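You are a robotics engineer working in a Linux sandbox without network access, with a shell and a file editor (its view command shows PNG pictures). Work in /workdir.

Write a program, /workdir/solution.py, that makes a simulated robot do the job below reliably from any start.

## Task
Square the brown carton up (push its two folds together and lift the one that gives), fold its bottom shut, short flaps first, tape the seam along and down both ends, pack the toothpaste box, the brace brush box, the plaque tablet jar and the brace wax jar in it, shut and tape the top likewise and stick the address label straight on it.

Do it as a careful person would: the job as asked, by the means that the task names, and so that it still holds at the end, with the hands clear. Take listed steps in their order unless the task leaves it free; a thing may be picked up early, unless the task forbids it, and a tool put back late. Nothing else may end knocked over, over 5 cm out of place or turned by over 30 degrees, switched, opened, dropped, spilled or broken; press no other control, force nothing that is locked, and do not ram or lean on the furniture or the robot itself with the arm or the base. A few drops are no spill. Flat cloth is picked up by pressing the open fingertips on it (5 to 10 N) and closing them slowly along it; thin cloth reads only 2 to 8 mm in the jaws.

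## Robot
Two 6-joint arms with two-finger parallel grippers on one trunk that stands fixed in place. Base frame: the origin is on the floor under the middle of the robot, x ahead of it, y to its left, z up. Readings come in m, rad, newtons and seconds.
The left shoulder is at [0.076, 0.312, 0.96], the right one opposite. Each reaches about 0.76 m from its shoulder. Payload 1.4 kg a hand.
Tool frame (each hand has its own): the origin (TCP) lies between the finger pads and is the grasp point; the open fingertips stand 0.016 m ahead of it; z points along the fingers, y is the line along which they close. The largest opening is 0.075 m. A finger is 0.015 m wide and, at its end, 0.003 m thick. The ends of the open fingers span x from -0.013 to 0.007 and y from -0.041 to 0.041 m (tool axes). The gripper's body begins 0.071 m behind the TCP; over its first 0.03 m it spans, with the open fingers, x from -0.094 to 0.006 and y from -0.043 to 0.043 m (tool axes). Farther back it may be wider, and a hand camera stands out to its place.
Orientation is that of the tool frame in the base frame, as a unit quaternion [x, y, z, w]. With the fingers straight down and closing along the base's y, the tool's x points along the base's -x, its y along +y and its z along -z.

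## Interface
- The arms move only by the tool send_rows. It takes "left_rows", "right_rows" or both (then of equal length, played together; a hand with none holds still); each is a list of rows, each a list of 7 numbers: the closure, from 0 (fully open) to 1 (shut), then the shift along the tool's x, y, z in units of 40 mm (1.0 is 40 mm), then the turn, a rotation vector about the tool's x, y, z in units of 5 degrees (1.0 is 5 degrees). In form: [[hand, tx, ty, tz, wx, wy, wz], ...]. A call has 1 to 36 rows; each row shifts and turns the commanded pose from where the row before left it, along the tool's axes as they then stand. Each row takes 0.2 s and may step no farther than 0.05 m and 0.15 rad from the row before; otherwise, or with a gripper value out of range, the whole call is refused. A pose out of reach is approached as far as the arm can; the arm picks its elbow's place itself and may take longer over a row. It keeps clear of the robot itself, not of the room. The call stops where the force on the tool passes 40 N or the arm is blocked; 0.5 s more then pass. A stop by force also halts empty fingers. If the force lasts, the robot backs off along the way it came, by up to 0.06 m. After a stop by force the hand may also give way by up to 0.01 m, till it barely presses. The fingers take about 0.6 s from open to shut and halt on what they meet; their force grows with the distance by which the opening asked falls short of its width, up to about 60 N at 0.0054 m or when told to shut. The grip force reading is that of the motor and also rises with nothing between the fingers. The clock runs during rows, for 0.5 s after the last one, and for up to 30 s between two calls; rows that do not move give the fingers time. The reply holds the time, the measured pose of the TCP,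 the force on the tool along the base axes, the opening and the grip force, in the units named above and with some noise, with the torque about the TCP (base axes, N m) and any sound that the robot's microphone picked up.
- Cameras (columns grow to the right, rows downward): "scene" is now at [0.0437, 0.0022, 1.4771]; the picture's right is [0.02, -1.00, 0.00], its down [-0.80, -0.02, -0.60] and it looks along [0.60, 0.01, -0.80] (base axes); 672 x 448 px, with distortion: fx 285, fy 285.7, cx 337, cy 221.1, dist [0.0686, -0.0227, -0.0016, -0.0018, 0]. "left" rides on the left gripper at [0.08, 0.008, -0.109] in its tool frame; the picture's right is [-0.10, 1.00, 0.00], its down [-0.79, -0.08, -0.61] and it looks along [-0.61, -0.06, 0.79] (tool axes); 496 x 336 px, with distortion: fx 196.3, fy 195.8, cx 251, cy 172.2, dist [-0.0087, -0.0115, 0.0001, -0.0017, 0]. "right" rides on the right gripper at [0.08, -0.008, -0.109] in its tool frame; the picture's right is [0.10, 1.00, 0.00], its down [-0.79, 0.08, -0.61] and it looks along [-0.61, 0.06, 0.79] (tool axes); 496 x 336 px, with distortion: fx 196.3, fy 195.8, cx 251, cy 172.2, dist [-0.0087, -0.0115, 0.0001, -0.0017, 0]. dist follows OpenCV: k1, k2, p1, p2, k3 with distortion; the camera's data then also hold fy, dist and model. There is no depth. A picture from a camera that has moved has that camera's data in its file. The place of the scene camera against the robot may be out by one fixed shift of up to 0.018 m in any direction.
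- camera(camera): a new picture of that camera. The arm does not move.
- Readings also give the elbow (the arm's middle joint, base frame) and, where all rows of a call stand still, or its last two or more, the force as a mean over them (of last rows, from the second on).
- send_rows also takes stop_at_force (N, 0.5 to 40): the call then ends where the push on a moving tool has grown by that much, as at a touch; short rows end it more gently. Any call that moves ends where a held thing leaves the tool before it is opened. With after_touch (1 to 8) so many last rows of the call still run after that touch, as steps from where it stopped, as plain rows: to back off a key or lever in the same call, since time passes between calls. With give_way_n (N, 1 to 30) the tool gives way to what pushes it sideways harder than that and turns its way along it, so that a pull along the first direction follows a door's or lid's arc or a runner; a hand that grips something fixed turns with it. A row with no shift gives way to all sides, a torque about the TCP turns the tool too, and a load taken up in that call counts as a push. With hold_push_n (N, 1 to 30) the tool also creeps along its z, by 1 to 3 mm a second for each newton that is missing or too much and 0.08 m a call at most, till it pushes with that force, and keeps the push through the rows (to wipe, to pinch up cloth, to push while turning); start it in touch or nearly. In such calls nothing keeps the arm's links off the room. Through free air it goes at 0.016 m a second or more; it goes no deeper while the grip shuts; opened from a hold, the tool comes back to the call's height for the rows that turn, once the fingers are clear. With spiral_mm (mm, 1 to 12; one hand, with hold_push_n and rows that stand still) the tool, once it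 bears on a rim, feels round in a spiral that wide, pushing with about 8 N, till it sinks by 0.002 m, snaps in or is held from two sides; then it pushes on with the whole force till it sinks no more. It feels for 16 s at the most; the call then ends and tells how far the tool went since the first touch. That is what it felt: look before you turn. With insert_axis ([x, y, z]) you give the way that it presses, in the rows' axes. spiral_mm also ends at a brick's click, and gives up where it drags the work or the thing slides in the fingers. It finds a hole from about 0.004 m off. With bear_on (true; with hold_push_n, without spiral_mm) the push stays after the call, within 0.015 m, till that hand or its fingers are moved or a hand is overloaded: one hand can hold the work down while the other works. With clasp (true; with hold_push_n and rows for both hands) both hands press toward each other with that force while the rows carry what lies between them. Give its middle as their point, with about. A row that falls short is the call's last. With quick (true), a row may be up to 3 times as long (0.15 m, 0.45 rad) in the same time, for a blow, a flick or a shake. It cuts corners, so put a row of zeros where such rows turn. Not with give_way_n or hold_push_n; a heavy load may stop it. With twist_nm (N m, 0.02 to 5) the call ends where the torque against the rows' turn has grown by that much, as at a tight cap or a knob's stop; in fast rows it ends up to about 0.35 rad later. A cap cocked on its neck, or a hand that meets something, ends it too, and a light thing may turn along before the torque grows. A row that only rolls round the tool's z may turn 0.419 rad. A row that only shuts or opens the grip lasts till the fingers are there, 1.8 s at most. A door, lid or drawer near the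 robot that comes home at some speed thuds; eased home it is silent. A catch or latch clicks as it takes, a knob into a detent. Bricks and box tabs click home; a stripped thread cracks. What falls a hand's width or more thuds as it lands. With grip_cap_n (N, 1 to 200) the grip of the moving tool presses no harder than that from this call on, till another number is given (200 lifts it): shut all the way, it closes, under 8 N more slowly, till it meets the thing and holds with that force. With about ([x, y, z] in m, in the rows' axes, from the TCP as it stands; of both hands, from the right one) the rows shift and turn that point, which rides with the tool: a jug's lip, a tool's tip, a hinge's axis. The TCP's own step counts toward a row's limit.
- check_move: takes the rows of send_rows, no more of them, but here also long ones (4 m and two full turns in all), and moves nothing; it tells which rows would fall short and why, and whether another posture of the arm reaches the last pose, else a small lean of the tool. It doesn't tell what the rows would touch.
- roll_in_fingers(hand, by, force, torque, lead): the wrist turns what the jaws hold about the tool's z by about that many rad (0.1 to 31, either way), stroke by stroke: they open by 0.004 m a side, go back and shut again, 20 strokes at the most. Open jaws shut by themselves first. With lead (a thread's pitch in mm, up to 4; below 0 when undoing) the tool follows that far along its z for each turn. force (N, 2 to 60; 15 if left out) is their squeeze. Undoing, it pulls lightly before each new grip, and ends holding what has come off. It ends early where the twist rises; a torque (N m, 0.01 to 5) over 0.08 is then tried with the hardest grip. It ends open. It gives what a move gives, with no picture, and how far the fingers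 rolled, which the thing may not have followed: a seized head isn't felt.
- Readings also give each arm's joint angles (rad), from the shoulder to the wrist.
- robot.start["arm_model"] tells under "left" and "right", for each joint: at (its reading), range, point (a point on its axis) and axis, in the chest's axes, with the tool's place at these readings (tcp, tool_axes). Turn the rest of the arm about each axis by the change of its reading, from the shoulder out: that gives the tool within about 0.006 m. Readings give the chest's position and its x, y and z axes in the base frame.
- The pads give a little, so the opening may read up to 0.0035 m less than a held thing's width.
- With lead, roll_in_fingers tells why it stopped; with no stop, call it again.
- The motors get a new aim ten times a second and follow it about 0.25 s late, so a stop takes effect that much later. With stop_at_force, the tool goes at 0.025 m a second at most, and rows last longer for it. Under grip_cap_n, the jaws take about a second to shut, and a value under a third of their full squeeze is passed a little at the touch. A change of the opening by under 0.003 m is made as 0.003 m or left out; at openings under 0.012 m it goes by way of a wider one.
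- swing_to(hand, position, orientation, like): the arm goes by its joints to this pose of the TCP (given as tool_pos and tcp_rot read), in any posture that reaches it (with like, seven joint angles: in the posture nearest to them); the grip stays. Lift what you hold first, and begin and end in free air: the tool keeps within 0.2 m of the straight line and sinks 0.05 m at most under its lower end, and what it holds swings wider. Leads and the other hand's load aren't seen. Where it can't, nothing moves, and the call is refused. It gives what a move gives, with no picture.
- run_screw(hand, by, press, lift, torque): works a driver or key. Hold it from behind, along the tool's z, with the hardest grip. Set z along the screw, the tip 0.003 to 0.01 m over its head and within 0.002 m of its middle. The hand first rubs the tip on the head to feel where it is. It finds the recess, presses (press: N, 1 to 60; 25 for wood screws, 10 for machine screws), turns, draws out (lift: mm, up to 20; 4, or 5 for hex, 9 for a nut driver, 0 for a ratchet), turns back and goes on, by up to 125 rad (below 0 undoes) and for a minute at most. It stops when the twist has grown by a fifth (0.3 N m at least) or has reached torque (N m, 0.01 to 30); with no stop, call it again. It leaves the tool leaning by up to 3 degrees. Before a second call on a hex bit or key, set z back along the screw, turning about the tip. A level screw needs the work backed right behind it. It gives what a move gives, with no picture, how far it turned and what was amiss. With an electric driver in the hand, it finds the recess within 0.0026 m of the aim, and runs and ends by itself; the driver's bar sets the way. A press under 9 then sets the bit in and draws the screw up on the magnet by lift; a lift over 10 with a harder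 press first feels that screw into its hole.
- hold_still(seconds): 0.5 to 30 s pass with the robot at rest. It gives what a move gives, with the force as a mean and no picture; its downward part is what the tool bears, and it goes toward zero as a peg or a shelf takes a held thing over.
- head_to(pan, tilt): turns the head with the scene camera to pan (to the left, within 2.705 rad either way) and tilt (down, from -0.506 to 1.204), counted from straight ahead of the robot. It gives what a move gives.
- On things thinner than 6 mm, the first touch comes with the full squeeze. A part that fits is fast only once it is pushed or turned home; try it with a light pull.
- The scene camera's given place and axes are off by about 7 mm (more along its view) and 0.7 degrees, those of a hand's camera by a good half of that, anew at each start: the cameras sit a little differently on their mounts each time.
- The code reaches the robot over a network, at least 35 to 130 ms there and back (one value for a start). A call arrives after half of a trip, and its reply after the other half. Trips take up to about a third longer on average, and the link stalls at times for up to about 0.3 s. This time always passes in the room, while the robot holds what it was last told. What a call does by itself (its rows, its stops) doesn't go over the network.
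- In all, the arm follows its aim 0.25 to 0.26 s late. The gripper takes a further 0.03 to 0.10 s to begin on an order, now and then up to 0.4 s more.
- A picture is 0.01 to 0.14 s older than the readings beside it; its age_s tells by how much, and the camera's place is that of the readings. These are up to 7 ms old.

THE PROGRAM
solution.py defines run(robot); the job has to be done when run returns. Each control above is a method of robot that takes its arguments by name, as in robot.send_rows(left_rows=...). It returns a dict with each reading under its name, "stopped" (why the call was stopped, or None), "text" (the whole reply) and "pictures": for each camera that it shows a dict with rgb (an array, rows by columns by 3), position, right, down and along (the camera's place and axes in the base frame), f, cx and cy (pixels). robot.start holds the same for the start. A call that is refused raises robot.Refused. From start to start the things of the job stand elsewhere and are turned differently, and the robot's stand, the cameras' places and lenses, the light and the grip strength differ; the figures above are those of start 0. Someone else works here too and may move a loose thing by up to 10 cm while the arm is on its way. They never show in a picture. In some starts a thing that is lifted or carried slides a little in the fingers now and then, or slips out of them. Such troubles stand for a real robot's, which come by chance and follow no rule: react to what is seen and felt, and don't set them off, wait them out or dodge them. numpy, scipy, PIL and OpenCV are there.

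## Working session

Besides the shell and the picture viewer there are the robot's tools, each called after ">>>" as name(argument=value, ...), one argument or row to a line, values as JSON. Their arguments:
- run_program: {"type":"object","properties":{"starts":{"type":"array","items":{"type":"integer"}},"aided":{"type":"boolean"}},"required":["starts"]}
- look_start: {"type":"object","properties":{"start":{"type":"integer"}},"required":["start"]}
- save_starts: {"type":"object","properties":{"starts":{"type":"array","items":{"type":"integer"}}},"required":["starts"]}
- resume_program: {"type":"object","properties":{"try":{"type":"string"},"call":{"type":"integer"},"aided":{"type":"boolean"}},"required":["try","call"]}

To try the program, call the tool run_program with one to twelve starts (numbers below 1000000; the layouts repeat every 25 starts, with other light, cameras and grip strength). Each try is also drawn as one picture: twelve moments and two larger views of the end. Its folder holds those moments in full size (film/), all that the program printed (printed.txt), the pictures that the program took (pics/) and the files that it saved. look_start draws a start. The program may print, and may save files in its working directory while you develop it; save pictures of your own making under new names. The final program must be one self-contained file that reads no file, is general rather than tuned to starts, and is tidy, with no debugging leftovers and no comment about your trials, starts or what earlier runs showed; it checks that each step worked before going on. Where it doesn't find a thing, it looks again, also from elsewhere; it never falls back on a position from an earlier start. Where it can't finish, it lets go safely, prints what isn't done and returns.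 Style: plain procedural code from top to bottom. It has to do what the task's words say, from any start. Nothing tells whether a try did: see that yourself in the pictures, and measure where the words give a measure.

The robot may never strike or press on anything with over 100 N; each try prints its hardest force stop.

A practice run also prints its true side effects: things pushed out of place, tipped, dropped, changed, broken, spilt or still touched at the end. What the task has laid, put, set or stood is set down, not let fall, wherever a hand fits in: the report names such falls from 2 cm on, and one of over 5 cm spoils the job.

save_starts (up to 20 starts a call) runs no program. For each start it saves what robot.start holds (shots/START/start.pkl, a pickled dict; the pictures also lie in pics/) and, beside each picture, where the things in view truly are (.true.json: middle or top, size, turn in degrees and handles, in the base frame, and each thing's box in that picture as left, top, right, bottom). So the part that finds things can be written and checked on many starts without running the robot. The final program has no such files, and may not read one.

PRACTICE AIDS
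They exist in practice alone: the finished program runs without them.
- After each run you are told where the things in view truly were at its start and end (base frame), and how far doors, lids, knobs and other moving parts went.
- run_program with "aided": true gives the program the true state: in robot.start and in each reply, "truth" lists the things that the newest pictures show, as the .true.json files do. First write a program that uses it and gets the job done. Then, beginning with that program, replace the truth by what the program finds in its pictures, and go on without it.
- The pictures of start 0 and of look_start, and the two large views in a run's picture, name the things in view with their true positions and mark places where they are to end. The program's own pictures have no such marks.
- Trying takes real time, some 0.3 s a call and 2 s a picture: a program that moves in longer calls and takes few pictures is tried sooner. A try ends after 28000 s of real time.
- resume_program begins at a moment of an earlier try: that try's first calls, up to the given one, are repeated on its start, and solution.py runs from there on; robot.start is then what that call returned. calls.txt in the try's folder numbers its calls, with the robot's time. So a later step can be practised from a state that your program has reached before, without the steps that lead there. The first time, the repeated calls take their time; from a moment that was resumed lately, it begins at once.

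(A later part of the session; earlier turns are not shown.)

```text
truly, at the start (base frame, m): toothpaste box middle [0.658, 0.34, 0.759], turned -90.0 degrees; brown carton inside top [0.484, 0.11, 0.813], turned -84.0 degrees; brace brush box middle [0.575, 0.34, 0.755], turned -90.0 degrees; plaque tablet jar middle [0.48, 0.38, 0.764], turned -90.0 degrees; brace wax jar middle [0.48, 0.302, 0.76], turned -90.0 degrees; address label middle [0.514, -0.378, 0.815], turned -86.0 degrees; brown carton back bottom flap middle [0.457, -0.033, 0.751], turned to 0.0 degrees (shut 90.0, open 0.0); brown carton front bottom flap middle [0.443, 0.106, 0.742], turned to 0.0 degrees (shut 90.0, open 0.0); brown carton left bottom flap middle [0.444, 0.136, 0.748], turned to 0.0 degrees (shut 90.0, open 0.0); brown carton back wall middle [0.543, -0.025, 0.751], turned to 178.0 degrees (shut 90.0, open 0.0); folded teal t-shirt middle [0.544, 0.582, 0.792], turned -90.0 degrees; brown carton left wall middle [0.526, 0.144, 0.748], turned to 2.0 degrees (shut 90.0, open 0.0); folded teal t-shirt middle [0.545, 0.583, 0.771], turned -89.0 degrees; folded teal t-shirt middle [0.549, 0.576, 0.75], turned -91.0 degrees; red tape gun middle [0.573, -0.198, 0.769], turned -5.0 degrees; brown carton back top flap middle [0.629, -0.016, 0.751], turned to 0.0 degrees (shut 90.0, open 0.0)
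truly, at the end (base frame, m): toothpaste box middle [0.658, 0.34, 0.759], turned -90.0 degrees; brown carton inside top [0.484, 0.11, 0.813], turned -84.0 degrees; brace brush box middle [0.575, 0.34, 0.755], turned -90.0 degrees; plaque tablet jar middle [0.48, 0.38, 0.764], turned -90.0 degrees; brace wax jar middle [0.48, 0.302, 0.76], turned -90.0 degrees; address label middle [0.514, -0.378, 0.815], turned -86.0 degrees; label feeder middle [0.546, -0.376, 0.777], turned -86.0 degrees; folded teal t-shirt middle [0.544, 0.582, 0.792], turned -90.0 degrees; folded teal t-shirt middle [0.545, 0.583, 0.771], turned -89.0 degrees; folded teal t-shirt middle [0.549, 0.576, 0.75], turned -91.0 degrees; white goods tray middle [0.56, 0.34, 0.745], turned -90.0 degrees
truly, parts that move: brown carton back bottom flap turns from 90 (shut) to 0 (open) degrees: 0 at the start, 0 to 0 on the way, 0 at the end; brown carton front bottom flap turns from 90 (shut) to 0 (open) degrees: 0 at the start, 0 to 0 on the way, 0 at the end; brown carton left bottom flap turns from 90 (shut) to 0 (open) degrees: 0 at the start, 0 to 0 on the way, 0 at the end; brown carton back wall turns from 90 (shut) to 0 (open) degrees: 178 at the start, 178 to 178 on the way, 178 at the end; brown carton left wall turns from 90 (shut) to 0 (open) degrees: 2 at the start, 2 to 2 on the way, 2 at the end; brown carton back top flap turns from 90 (shut) to 0 (open) degrees: 0 at the start, 0 to 0 on the way, 0 at the end
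Traceback (most recent call last):
  File "solution.py", line 540, in run
    try: main()
         ~~~~^^
  File "solution.py", line 545, in main
    t = TRUTH["brown carton"]; c = V(*t["centre"]) + rz(t["yaw"] + 90) @ V(0, -0.07, 0)
        ~~~~~^^^^^^^^^^^^^^^^
KeyError: 'brown carton'

start 6: the program crashed; ended at 3 s after 3 calls; force stops 0; side effects: none; picture: runs/063_start6/film.png
truly, at the start (base frame, m): toothpaste box middle [0.558, 0.29, 0.759], turned -90.0 degrees; brown carton inside top [0.378, 0.054, 0.813], turned -82.0 degrees; brace brush box middle [0.475, 0.29, 0.755], turned -90.0 degrees; plaque tablet jar middle [0.38, 0.33, 0.764], turned -90.0 degrees; brace wax jar middle [0.38, 0.252, 0.76], turned -90.0 degrees; address label middle [0.509, -0.435, 0.815], turned -87.0 degrees; white goods tray middle [0.46, 0.29, 0.745], turned -90.0 degrees; brown carton left bottom flap middle [0.336, 0.079, 0.748], turned to 0.0 degrees (shut 90.0, open 0.0); brown carton left wall middle [0.417, 0.091, 0.748], turned to 2.0 degrees (shut 90.0, open 0.0); brown carton front bottom flap middle [0.336, 0.048, 0.742], turned to 0.0 degrees (shut 90.0, open 0.0); label feeder middle [0.541, -0.434, 0.777], turned -87.0 degrees; red tape gun middle [0.473, -0.28, 0.769], turned 4.0 degrees; brown carton left top flap middle [0.499, 0.103, 0.748], turned to 0.0 degrees (shut 90.0, open 0.0); brown carton front top flap middle [0.507, 0.074, 0.742], turned to 0.0 degrees (shut 90.0, open 0.0); folded teal t-shirt middle [0.444, 0.532, 0.792], turned -90.0 degrees; folded teal t-shirt middle [0.445, 0.533, 0.771], turned -89.0 degrees
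truly, at the end (base frame, m): toothpaste box middle [0.558, 0.29, 0.759], turned -90.0 degrees; brown carton inside top [0.378, 0.054, 0.813], turned -82.0 degrees; brace brush box middle [0.475, 0.29, 0.755], turned -90.0 degrees; plaque tablet jar middle [0.38, 0.33, 0.764], turned -90.0 degrees; brace wax jar middle [0.38, 0.252, 0.76], turned -90.0 degrees; address label middle [0.509, -0.435, 0.815], turned -87.0 degrees; folded teal t-shirt middle [0.444, 0.532, 0.792], turned -90.0 degrees; folded teal t-shirt middle [0.445, 0.533, 0.771], turned -89.0 degrees; folded teal t-shirt middle [0.449, 0.526, 0.75], turned -91.0 degrees; white goods tray middle [0.46, 0.29, 0.745], turned -90.0 degrees; label feeder middle [0.541, -0.434, 0.777], turned -87.0 degrees; red tape gun middle [0.473, -0.28, 0.769], turned 4.0 degrees; brown carton right bottom flap middle [0.365, -0.119, 0.744], turned to -0.0 degrees (shut 90.0, open 0.0)
truly, parts that move: brown carton left bottom flap turns from 90 (shut) to 0 (open) degrees: 0 at the start, 0 to 0 on the way, 0 at the end; brown carton left wall turns from 90 (shut) to 0 (open) degrees: 2 at the start, 2 to 2 on the way, 2 at the end; brown carton front bottom flap turns from 90 (shut) to 0 (open) degrees: 0 at the start, 0 to 0 on the way, 0 at the end; brown carton left top flap turns from 90 (shut) to 0 (open) degrees: 0 at the start, 0 to 0 on the way, 0 at the end; brown carton front top flap turns from 90 (shut) to 0 (open) degrees: 0 at the start, 0 to 0 on the way, 0 at the end; brown carton right bottom flap turns from 90 (shut) to 0 (open) degrees: -0 at the start, -0 to -0 on the way, -0 at the end
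Traceback (most recent call last):
  File "solution.py", line 540, in run
    try: main()
         ~~~~^^
  File "solution.py", line 545, in main
    t = TRUTH["brown carton"]; c = V(*t["centre"]) + rz(t["yaw"] + 90) @ V(0, -0.07, 0)
        ~~~~~^^^^^^^^^^^^^^^^
KeyError: 'brown carton'

start 7: the program ran to its end; ended at 38 s after 17 calls; force stops 0; side effects: none; picture: runs/063_start7/film.png
truly, at the start (base frame, m): brown carton middle [0.526, 0.094, 0.742], turned -76.0 degrees; toothpaste box middle [0.658, 0.34, 0.759], turned -90.0 degrees; brown carton inside top [0.483, 0.083, 0.813], turned -76.0 degrees; brace brush box middle [0.575, 0.34, 0.755], turned -90.0 degrees; plaque tablet jar middle [0.48, 0.38, 0.764], turned -90.0 degrees; brace wax jar middle [0.48, 0.302, 0.76], turned -90.0 degrees; address label middle [0.427, -0.38, 0.815], turned -88.0 degrees; brown carton back bottom flap middle [0.475, -0.063, 0.751], turned to 0.0 degrees (shut 90.0, open 0.0); brown carton front bottom flap middle [0.442, 0.073, 0.742], turned to 0.0 degrees (shut 90.0, open 0.0); brown carton left bottom flap middle [0.439, 0.104, 0.748], turned to 0.0 degrees (shut 90.0, open 0.0); folded teal t-shirt middle [0.544, 0.582, 0.792], turned -90.0 degrees; folded teal t-shirt middle [0.545, 0.583, 0.771], turned -89.0 degrees; folded teal t-shirt middle [0.549, 0.576, 0.75], turned -91.0 degrees; brown carton back wall middle [0.559, -0.042, 0.751], turned to 178.0 degrees (shut 90.0, open 0.0); brown carton left wall middle [0.519, 0.123, 0.748], turned to 2.0 degrees (shut 90.0, open 0.0); red tape gun middle [0.545, -0.209, 0.769], turned 3.0 degrees
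truly, at the end (base frame, m): brown carton middle [0.526, 0.094, 0.742], turned -76.0 degrees; toothpaste box middle [0.658, 0.34, 0.759], turned -90.0 degrees; brown carton inside top [0.483, 0.083, 0.813], turned -76.0 degrees; brace brush box middle [0.575, 0.34, 0.755], turned -90.0 degrees; plaque tablet jar middle [0.48, 0.38, 0.764], turned -90.0 degrees; brace wax jar middle [0.48, 0.302, 0.76], turned -90.0 degrees; address label middle [0.427, -0.38, 0.815], turned -88.0 degrees; label feeder middle [0.459, -0.379, 0.777], turned -88.0 degrees; folded teal t-shirt middle [0.544, 0.582, 0.792], turned -90.0 degrees; folded teal t-shirt middle [0.545, 0.583, 0.771], turned -89.0 degrees; folded teal t-shirt middle [0.549, 0.576, 0.75], turned -91.0 degrees; white goods tray middle [0.56, 0.34, 0.745], turned -90.0 degrees
truly, parts that move: brown carton back bottom flap turns from 90 (shut) to 0 (open) degrees: 0 at the start, 0 to 0 on the way, 0 at the end; brown carton front bottom flap turns from 90 (shut) to 0 (open) degrees: 0 at the start, 0 to 0 on the way, 0 at the end; brown carton left bottom flap turns from 90 (shut) to 0 (open) degrees: 0 at the start, 0 to 0 on the way, 0 at the end; brown carton back wall turns from 90 (shut) to 0 (open) degrees: 178 at the start, 178 to 178 on the way, 178 at the end; brown carton left wall turns from 90 (shut) to 0 (open) degrees: 2 at the start, 2 to 2 on the way, 2 at the end; brown carton left top flap turns from 90 (shut) to 0 (open) degrees: 0 at the start, 0 to 0 on the way, 0 at the end; brown carton front top flap turns from 90 (shut) to 0 (open) degrees: 0 at the start, 0 to 0 on the way, 0 at the end; brown carton back top flap turns from 90 (shut) to 0 (open) degrees: 0 at the start, 0 to 0 on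 the way, 0 at the end

start 8: the program ran to its end; ended at 37 s after 17 calls; force stops 0; side effects: none; picture: runs/063_start8/film.png
truly, at the start (base frame, m): brown carton middle [0.458, 0.038, 0.742], turned -72.0 degrees; toothpaste box middle [0.608, 0.29, 0.759], turned -90.0 degrees; brown carton inside top [0.415, 0.024, 0.813], turned -72.0 degrees; brace brush box middle [0.525, 0.29, 0.755], turned -90.0 degrees; plaque tablet jar middle [0.43, 0.33, 0.764], turned -90.0 degrees; brace wax jar middle [0.43, 0.252, 0.76], turned -90.0 degrees; address label middle [0.531, -0.434, 0.815], turned -83.0 degrees; brown carton left bottom flap middle [0.37, 0.042, 0.748], turned to 0.0 degrees (shut 90.0, open 0.0); brown carton front bottom flap middle [0.375, 0.012, 0.742], turned to 0.0 degrees (shut 90.0, open 0.0); white goods tray middle [0.51, 0.29, 0.745], turned -90.0 degrees; brown carton back bottom flap middle [0.418, -0.122, 0.751], turned to 0.0 degrees (shut 90.0, open 0.0); brown carton left wall middle [0.449, 0.067, 0.748], turned to 2.0 degrees (shut 90.0, open 0.0); brown carton left top flap middle [0.527, 0.092, 0.748], turned to 0.0 degrees (shut 90.0, open 0.0); brown carton back wall middle [0.5, -0.095, 0.751], turned to 178.0 degrees (shut 90.0, open 0.0); brown carton front top flap middle [0.54, 0.064, 0.742], turned to 0.0 degrees (shut 90.0, open 0.0); folded teal t-shirt middle [0.494, 0.532, 0.792], turned -90.0 degrees
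truly, at the end (base frame, m): brown carton middle [0.458, 0.038, 0.742], turned -72.0 degrees; toothpaste box middle [0.608, 0.29, 0.759], turned -90.0 degrees; brown carton inside top [0.415, 0.024, 0.813], turned -72.0 degrees; brace brush box middle [0.525, 0.29, 0.755], turned -90.0 degrees; plaque tablet jar middle [0.43, 0.33, 0.764], turned -90.0 degrees; brace wax jar middle [0.43, 0.252, 0.76], turned -90.0 degrees; address label middle [0.531, -0.434, 0.815], turned -83.0 degrees; folded teal t-shirt middle [0.494, 0.532, 0.792], turned -90.0 degrees; folded teal t-shirt middle [0.495, 0.533, 0.771], turned -89.0 degrees; folded teal t-shirt middle [0.499, 0.526, 0.75], turned -91.0 degrees; label feeder middle [0.563, -0.43, 0.777], turned -83.0 degrees; white goods tray middle [0.51, 0.29, 0.745], turned -90.0 degrees; red tape gun middle [0.505, -0.28, 0.769], turned 0.0 degrees; brown carton right bottom flap middle [0.431, -0.149, 0.744], turned to -0.0 degrees (shut 90.0, open 0.0)
truly, parts that move: brown carton left bottom flap turns from 90 (shut) to 0 (open) degrees: 0 at the start, 0 to 0 on the way, 0 at the end; brown carton front bottom flap turns from 90 (shut) to 0 (open) degrees: 0 at the start, 0 to 0 on the way, 0 at the end; brown carton back bottom flap turns from 90 (shut) to 0 (open) degrees: 0 at the start, 0 to 0 on the way, 0 at the end; brown carton left wall turns from 90 (shut) to 0 (open) degrees: 2 at the start, 2 to 2 on the way, 2 at the end; brown carton left top flap turns from 90 (shut) to 0 (open) degrees: 0 at the start, 0 to 0 on the way, 0 at the end; brown carton back wall turns from 90 (shut) to 0 (open) degrees: 178 at the start, 178 to 178 on the way, 178 at the end; brown carton front top flap turns from 90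 (shut) to 0 (open) degrees: 0 at the start, 0 to 0 on the way, 0 at the end; brown carton back top flap turns from 90 (shut) to 0 (open) degrees: 0 at the start, 0 to 0 on the way, 0 at the end

start 9: the program ran to its end; ended at 36 s after 17 calls; force stops 0; side effects: none; picture: runs/063_start9/film.png
truly, at the start (base frame, m): brown carton middle [0.381, -0.007, 0.742], turned -86.0 degrees; toothpaste box middle [0.508, 0.24, 0.759], turned -90.0 degrees; brown carton inside top [0.337, -0.01, 0.813], turned -86.0 degrees; brace brush box middle [0.425, 0.24, 0.755], turned -90.0 degrees; plaque tablet jar middle [0.33, 0.28, 0.764], turned -90.0 degrees; brace wax jar middle [0.33, 0.202, 0.76], turned -90.0 degrees; address label middle [0.422, -0.474, 0.815], turned -89.0 degrees; brown carton back bottom flap middle [0.304, -0.152, 0.751], turned to 0.0 degrees (shut 90.0, open 0.0); white goods tray middle [0.41, 0.24, 0.745], turned -90.0 degrees; brown carton front bottom flap middle [0.295, -0.012, 0.742], turned to 0.0 degrees (shut 90.0, open 0.0); brown carton left bottom flap middle [0.297, 0.018, 0.748], turned to 0.0 degrees (shut 90.0, open 0.0); brown carton back wall middle [0.39, -0.146, 0.751], turned to 178.0 degrees (shut 90.0, open 0.0); brown carton left wall middle [0.379, 0.023, 0.748], turned to 2.0 degrees (shut 90.0, open 0.0); brown carton back top flap middle [0.476, -0.141, 0.751], turned to 0.0 degrees (shut 90.0, open 0.0); folded teal t-shirt middle [0.394, 0.482, 0.792], turned -90.0 degrees; brown carton front top flap middle [0.467, -0.001, 0.742], turned to 0.0 degrees (shut 90.0, open 0.0)
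truly, at the end (base frame, m): brown carton middle [0.381, -0.007, 0.742], turned -86.0 degrees; toothpaste box middle [0.508, 0.24, 0.759], turned -90.0 degrees; brown carton inside top [0.337, -0.01, 0.813], turned -86.0 degrees; brace brush box middle [0.425, 0.24, 0.755], turned -90.0 degrees; plaque tablet jar middle [0.33, 0.28, 0.764], turned -90.0 degrees; brace wax jar middle [0.33, 0.202, 0.76], turned -90.0 degrees; address label middle [0.422, -0.474, 0.815], turned -89.0 degrees; folded teal t-shirt middle [0.394, 0.482, 0.792], turned -90.0 degrees; folded teal t-shirt middle [0.395, 0.483, 0.771], turned -89.0 degrees; folded teal t-shirt middle [0.399, 0.476, 0.75], turned -91.0 degrees; label feeder middle [0.454, -0.473, 0.777], turned -89.0 degrees; red tape gun middle [0.41, -0.312, 0.769], turned 8.0 degrees; white goods tray middle [0.41, 0.24, 0.745], turned -90.0 degrees; brown carton right bottom flap middle [0.31, -0.182, 0.744], turned to -0.0 degrees (shut 90.0, open 0.0); brown carton back bottom flap middle [0.304, -0.152, 0.751], turned to 0.0 degrees (shut 90.0, open 0.0); brown carton right wall middle [0.392, -0.177, 0.744], turned to 2.0 degrees (shut 90.0, open 0.0)
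truly, parts that move: brown carton back bottom flap turns from 90 (shut) to 0 (open) degrees: 0 at the start, 0 to 0 on the way, 0 at the end; brown carton front bottom flap turns from 90 (shut) to 0 (open) degrees: 0 at the start, 0 to 0 on the way, 0 at the end; brown carton left bottom flap turns from 90 (shut) to 0 (open) degrees: 0 at the start, 0 to 0 on the way, 0 at the end; brown carton back wall turns from 90 (shut) to 0 (open) degrees: 178 at the start, 178 to 178 on the way, 178 at the end; brown carton left wall turns from 90 (shut) to 0 (open) degrees: 2 at the start, 2 to 2 on the way, 2 at the end; brown carton back top flap turns from 90 (shut) to 0 (open) degrees: 0 at the start, 0 to 0 on the way, 0 at the end; brown carton front top flap turns from 90 (shut) to 0 (open) degrees: 0 at the start, 0 to 0 on the way, 0 at the end; brown carton left top flap turns from 90 (shut) to 0 (open) degrees: 0 at the start, 0 to 0 on the way, 0 at the end

start 12: the program ran to its end; ended at 35 s after 17 calls; force stops 0; side effects: none; picture: runs/063_start12/film.png
truly, at the start (base frame, m): brown carton middle [0.408, -0.007, 0.742], turned -94.0 degrees; toothpaste box middle [0.558, 0.24, 0.759], turned -90.0 degrees; brown carton inside top [0.364, -0.003, 0.813], turned -94.0 degrees; brace brush box middle [0.475, 0.24, 0.755], turned -90.0 degrees; plaque tablet jar middle [0.38, 0.28, 0.764], turned -90.0 degrees; brace wax jar middle [0.38, 0.202, 0.76], turned -90.0 degrees; address label middle [0.408, -0.468, 0.815], turned -92.0 degrees; label feeder middle [0.44, -0.469, 0.777], turned -92.0 degrees; folded teal t-shirt middle [0.444, 0.482, 0.792], turned -90.0 degrees; folded teal t-shirt middle [0.445, 0.483,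 0.771], turned -89.0 degrees; red tape gun middle [0.47, -0.32, 0.769], turned -1.0 degrees; folded teal t-shirt middle [0.449, 0.476, 0.75], turned -91.0 degrees; brown carton right wall middle [0.396, -0.176, 0.744], turned to 2.0 degrees (shut 90.0, open 0.0); brown carton right bottom flap middle [0.314, -0.17, 0.744], turned to -0.0 degrees (shut 90.0, open 0.0); brown carton right top flap middle [0.479, -0.182, 0.744], turned to -0.0 degrees (shut 90.0, open 0.0); brown carton back wall middle [0.398, -0.146, 0.751], turned to 178.0 degrees (shut 90.0, open 0.0)
truly, at the end (base frame, m): toothpaste box middle [0.558, 0.24, 0.759], turned -90.0 degrees; brown carton inside top [0.364, -0.003, 0.813], turned -94.0 degrees; brace brush box middle [0.475, 0.24, 0.755], turned -90.0 degrees; plaque tablet jar middle [0.38, 0.28, 0.764], turned -90.0 degrees; brace wax jar middle [0.38, 0.202, 0.76], turned -90.0 degrees; address label middle [0.408, -0.468, 0.815], turned -92.0 degrees; folded teal t-shirt middle [0.444, 0.482, 0.792], turned -90.0 degrees; label feeder middle [0.44, -0.469, 0.777], turned -92.0 degrees; folded teal t-shirt middle [0.445, 0.483, 0.771], turned -89.0 degrees; folded teal t-shirt middle [0.449, 0.476, 0.75], turned -91.0 degrees; red tape gun middle [0.47, -0.32, 0.769], turned -1.0 degrees; brown carton right bottom flap middle [0.314, -0.17, 0.744], turned to -0.0 degrees (shut 90.0, open 0.0); brown carton back bottom flap middle [0.312, -0.14, 0.751], turned to 0.0 degrees (shut 90.0, open 0.0); brown carton right wall middle [0.396, -0.176, 0.744], turned to 2.0 degrees (shut 90.0, open 0.0); white goods tray middle [0.46, 0.24, 0.745], turned -90.0 degrees; brown carton back wall middle [0.398, -0.146, 0.751], turned to 178.0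 degrees (shut 90.0, open 0.0)
truly, parts that move: brown carton right wall turns from 90 (shut) to 0 (open) degrees: 2 at the start, 2 to 2 on the way, 2 at the end; brown carton right bottom flap turns from 90 (shut) to 0 (open) degrees: -0 at the start, -0 to -0 on the way, -0 at the end; brown carton right top flap turns from 90 (shut) to 0 (open) degrees: -0 at the start, -0 to -0 on the way, -0 at the end; brown carton back wall turns from 90 (shut) to 0 (open) degrees: 178 at the start, 178 to 178 on the way, 178 at the end; brown carton back bottom flap turns from 90 (shut) to 0 (open) degrees: 0 at the start, 0 to 0 on the way, 0 at the end; brown carton left bottom flap turns from 90 (shut) to 0 (open) degrees: 0 at the start, 0 to 0 on the way, 0 at the end; brown carton front bottom flap turns from 90 (shut) to 0 (open) degrees: 0 at the start, 0 to 0 on the way, 0 at the end; brown carton left wall turns from 90 (shut) to 0 (open) degrees: 2 at the start, 2 to 2 on the way, 2 at the end

start 17: the program ran to its end; ended at 36 s after 17 calls; force stops 0; side effects: none; picture: runs/063_start17/film.png
truly, at the start (base frame, m): brown carton middle [0.441, -0.041, 0.742], turned -80.0 degrees; toothpaste box middle [0.558, 0.19, 0.759], turned -90.0 degrees; brown carton inside top [0.397, -0.048, 0.813], turned -80.0 degrees; brace brush box middle [0.475, 0.19, 0.755], turned -90.0 degrees; plaque tablet jar middle [0.38, 0.23, 0.764], turned -90.0 degrees; brace wax jar middle [0.38, 0.152, 0.76], turned -90.0 degrees; address label middle [0.396, -0.533, 0.815], turned -81.0 degrees; folded teal t-shirt middle [0.444, 0.432, 0.792], turned -90.0 degrees; brown carton left bottom flap middle [0.354, -0.025, 0.748], turned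 to 0.0 degrees (shut 90.0, open 0.0); brown carton front bottom flap middle [0.356, -0.055, 0.742], turned to 0.0 degrees (shut 90.0, open 0.0); folded teal t-shirt middle [0.445, 0.433, 0.771], turned -89.0 degrees; brown carton back bottom flap middle [0.379, -0.193, 0.751], turned to 0.0 degrees (shut 90.0, open 0.0); folded teal t-shirt middle [0.449, 0.426, 0.75], turned -91.0 degrees; brown carton left wall middle [0.436, -0.011, 0.748], turned to 2.0 degrees (shut 90.0, open 0.0); brown carton back wall middle [0.464, -0.179, 0.751], turned to 178.0 degrees (shut 90.0, open 0.0); brown carton left top flap middle [0.517, 0.003, 0.748], turned to 0.0 degrees (shut 90.0, open 0.0)
truly, at the end (base frame, m): brown carton middle [0.441, -0.041, 0.742], turned -80.0 degrees; toothpaste box middle [0.558, 0.19, 0.759], turned -90.0 degrees; brown carton inside top [0.397, -0.048, 0.813], turned -80.0 degrees; brace brush box middle [0.475, 0.19, 0.755], turned -90.0 degrees; plaque tablet jar middle [0.38, 0.23, 0.764], turned -90.0 degrees; brace wax jar middle [0.38, 0.152, 0.76], turned -90.0 degrees; address label middle [0.396, -0.533, 0.815], turned -81.0 degrees; folded teal t-shirt middle [0.444, 0.432, 0.792], turned -90.0 degrees; label feeder middle [0.428, -0.528, 0.777], turned -81.0 degrees; folded teal t-shirt middle [0.445, 0.433, 0.771], turned -89.0 degrees; folded teal t-shirt middle [0.449, 0.426, 0.75], turned -91.0 degrees; red tape gun middle [0.475, -0.371, 0.769], turned -1.0 degrees; brown carton right bottom flap middle [0.388, -0.222, 0.744], turned to -0.0 degrees (shut 90.0, open 0.0); brown carton back bottom flap middle [0.379, -0.193, 0.751], turned to 0.0 degrees (shut 90.0, open 0.0); white goods tray middle [0.46, 0.19, 0.745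], turned -90.0 degrees; brown carton back wall middle [0.464, -0.179, 0.751], turned to 178.0 degrees (shut 90.0, open 0.0)
truly, parts that move: brown carton left bottom flap turns from 90 (shut) to 0 (open) degrees: 0 at the start, 0 to 0 on the way, 0 at the end; brown carton front bottom flap turns from 90 (shut) to 0 (open) degrees: 0 at the start, 0 to 0 on the way, 0 at the end; brown carton back bottom flap turns from 90 (shut) to 0 (open) degrees: 0 at the start, 0 to 0 on the way, 0 at the end; brown carton left wall turns from 90 (shut) to 0 (open) degrees: 2 at the start, 2 to 2 on the way, 2 at the end; brown carton back wall turns from 90 (shut) to 0 (open) degrees: 178 at the start, 178 to 178 on the way, 178 at the end; brown carton left top flap turns from 90 (shut) to 0 (open) degrees: 0 at the start, 0 to 0 on the way, 0 at the end; brown carton front top flap turns from 90 (shut) to 0 (open) degrees: 0 at the start, 0 to 0 on the way, 0 at the end; brown carton back top flap turns from 90 (shut) to 0 (open) degrees: 0 at the start, 0 to 0 on the way, 0 at the end

start 19: the program ran to its end; ended at 35 s after 17 calls; force stops 0; side effects: none; picture: runs/063_start19/film.png
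truly, at the start (base frame, m): brown carton middle [0.371, -0.003, 0.742], turned -84.0 degrees; toothpaste box middle [0.508, 0.24, 0.759], turned -90.0 degrees; brown carton inside top [0.327, -0.008, 0.813], turned -84.0 degrees; brace brush box middle [0.425, 0.24, 0.755], turned -90.0 degrees; plaque tablet jar middle [0.33, 0.28, 0.764], turned -90.0 degrees; brace wax jar middle [0.33, 0.202, 0.76], turned -90.0 degrees; address label middle [0.409, -0.491, 0.815], turned -92.0 degrees; label feeder middle [0.441, -0.492, 0.777], turned -92.0 degrees; folded teal t-shirt middle [0.394, 0.482, 0.792], turned -90.0 degrees; red tape gun middle [0.393, -0.344, 0.769], turned -2.0 degrees; folded teal t-shirt middle [0.395, 0.483, 0.771], turned -89.0 degrees; folded teal t-shirt middle [0.399, 0.476, 0.75], turned -91.0 degrees; brown carton right bottom flap middle [0.306, -0.181, 0.744], turned to -0.0 degrees (shut 90.0, open 0.0); brown carton back bottom flap middle [0.299, -0.151, 0.751], turned to 0.0 degrees (shut 90.0, open 0.0); brown carton right wall middle [0.388, -0.173, 0.744], turned to 2.0 degrees (shut 90.0, open 0.0); brown carton back wall middle [0.385, -0.142, 0.751], turned to 178.0 degrees (shut 90.0, open 0.0)
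truly, at the end (base frame, m): brown carton middle [0.371, -0.003, 0.742], turned -84.0 degrees; toothpaste box middle [0.508, 0.24, 0.759], turned -90.0 degrees; brown carton inside top [0.327, -0.008, 0.813], turned -84.0 degrees; brace brush box middle [0.425, 0.24, 0.755], turned -90.0 degrees; plaque tablet jar middle [0.33, 0.28, 0.764], turned -90.0 degrees; brace wax jar middle [0.33, 0.202, 0.76], turned -90.0 degrees; address label middle [0.409, -0.491, 0.815], turned -92.0 degrees; folded teal t-shirt middle [0.394, 0.482, 0.792], turned -90.0 degrees; folded teal t-shirt middle [0.395, 0.483, 0.771], turned -89.0 degrees; folded teal t-shirt middle [0.399, 0.476, 0.75], turned -91.0 degrees; label feeder middle [0.441, -0.492, 0.777], turned -92.0 degrees; red tape gun middle [0.393, -0.344, 0.769], turned -2.0 degrees; white goods tray middle [0.41, 0.24, 0.745], turned -90.0 degrees; brown carton right bottom flap middle [0.306, -0.181, 0.744], turned to -0.0 degrees (shut 90.0, open 0.0); brown carton back bottom flap middle [0.299, -0.151, 0.751], turned to 0.0 degrees (shut 90.0, open 0.0); brown carton right wall middle [0.388, -0.173, 0.744], turned to 2.0 degrees (shut 90.0, open 0.0)
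truly, parts that move: brown carton right bottom flap turns from 90 (shut) to 0 (open) degrees: -0 at the start, -0 to -0 on the way, -0 at the end; brown carton back bottom flap turns from 90 (shut) to 0 (open) degrees: 0 at the start, 0 to 0 on the way, 0 at the end; brown carton right wall turns from 90 (shut) to 0 (open) degrees: 2 at the start, 2 to 2 on the way, 2 at the end; brown carton back wall turns from 90 (shut) to 0 (open) degrees: 178 at the start, 178 to 178 on the way, 178 at the end; brown carton left bottom flap turns from 90 (shut) to 0 (open) degrees: 0 at the start, 0 to 0 on the way, 0 at the end; brown carton front bottom flap turns from 90 (shut) to 0 (open) degrees: 0 at the start, 0 to 0 on the way, 0 at the end; brown carton left wall turns from 90 (shut) to 0 (open) degrees: 2 at the start, 2 to 2 on the way, 2 at the end; brown carton left top flap turns from 90 (shut) to 0 (open) degrees: 0 at the start, 0 to 0 on the way, 0 at the end

start 15: the program ran to its end; ended at 37 s after 17 calls; force stops 0; side effects: none; picture: runs/063_start15/film.png
truly, at the start (base frame, m): brown carton middle [0.515, 0.02, 0.742], turned -90.0 degrees; toothpaste box middle [0.608, 0.24, 0.759], turned -90.0 degrees; brown carton inside top [0.47, 0.02, 0.813], turned -90.0 degrees; brace brush box middle [0.525, 0.24, 0.755], turned -90.0 degrees; plaque tablet jar middle [0.43, 0.28, 0.764], turned -90.0 degrees; brace wax jar middle [0.43, 0.202, 0.76], turned -90.0 degrees; address label middle [0.431, -0.486, 0.815], turned -92.0 degrees; label feeder middle [0.463, -0.487, 0.777], turned -92.0 degrees; folded teal t-shirt middle [0.494, 0.482, 0.792], turned -90.0 degrees; folded teal t-shirt middle [0.495, 0.483,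 0.771], turned -89.0 degrees; folded teal t-shirt middle [0.499, 0.476, 0.75], turned -91.0 degrees; red tape gun middle [0.518, -0.315, 0.769], turned 4.0 degrees; brown carton right bottom flap middle [0.433, -0.15, 0.744], turned to -0.0 degrees (shut 90.0, open 0.0); brown carton back bottom flap middle [0.429, -0.12, 0.751], turned to 0.0 degrees (shut 90.0, open 0.0); white goods tray middle [0.51, 0.24, 0.745], turned -90.0 degrees
truly, at the end (base frame, m): brown carton middle [0.515, 0.02, 0.742], turned -90.0 degrees; toothpaste box middle [0.608, 0.24, 0.759], turned -90.0 degrees; brown carton inside top [0.47, 0.02, 0.813], turned -90.0 degrees; brace brush box middle [0.525, 0.24, 0.755], turned -90.0 degrees; plaque tablet jar middle [0.43, 0.28, 0.764], turned -90.0 degrees; brace wax jar middle [0.43, 0.202, 0.76], turned -90.0 degrees; address label middle [0.431, -0.486, 0.815], turned -92.0 degrees; label feeder middle [0.463, -0.487, 0.777], turned -92.0 degrees; folded teal t-shirt middle [0.494, 0.482, 0.792], turned -90.0 degrees; folded teal t-shirt middle [0.495, 0.483, 0.771], turned -89.0 degrees; folded teal t-shirt middle [0.499, 0.476, 0.75], turned -91.0 degrees; red tape gun middle [0.518, -0.315, 0.769], turned 4.0 degrees; white goods tray middle [0.51, 0.24, 0.745], turned -90.0 degrees; brown carton right bottom flap middle [0.433, -0.15, 0.744], turned to -0.0 degrees (shut 90.0, open 0.0)
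truly, parts that move: brown carton right bottom flap turns from 90 (shut) to 0 (open) degrees: -0 at the start, -0 to -0 on the way, -0 at the end; brown carton back bottom flap turns from 90 (shut) to 0 (open) degrees: 0 at the start, 0 to 0 on the way, 0 at the end; brown carton left bottom flap turns from 90 (shut) to 0 (open) degrees: 0 at the start, 0 to 0 on the way, 0 at the end; brown carton front bottom flap turns from 90 (shut) to 0 (open) degrees: 0 at the start, 0 to 0 on the way, 0 at the end; brown carton left wall turns from 90 (shut) to 0 (open) degrees: 2 at the start, 2 to 2 on the way, 2 at the end; brown carton back wall turns from 90 (shut) to 0 (open) degrees: 178 at the start, 178 to 178 on the way, 178 at the end; brown carton left top flap turns from 90 (shut) to 0 (open) degrees: 0 at the start, 0 to 0 on the way, 0 at the end; brown carton front top flap turns from 90 (shut) to 0 (open) degrees: 0 at the start, 0 to 0 on the way, 0 at the end
```

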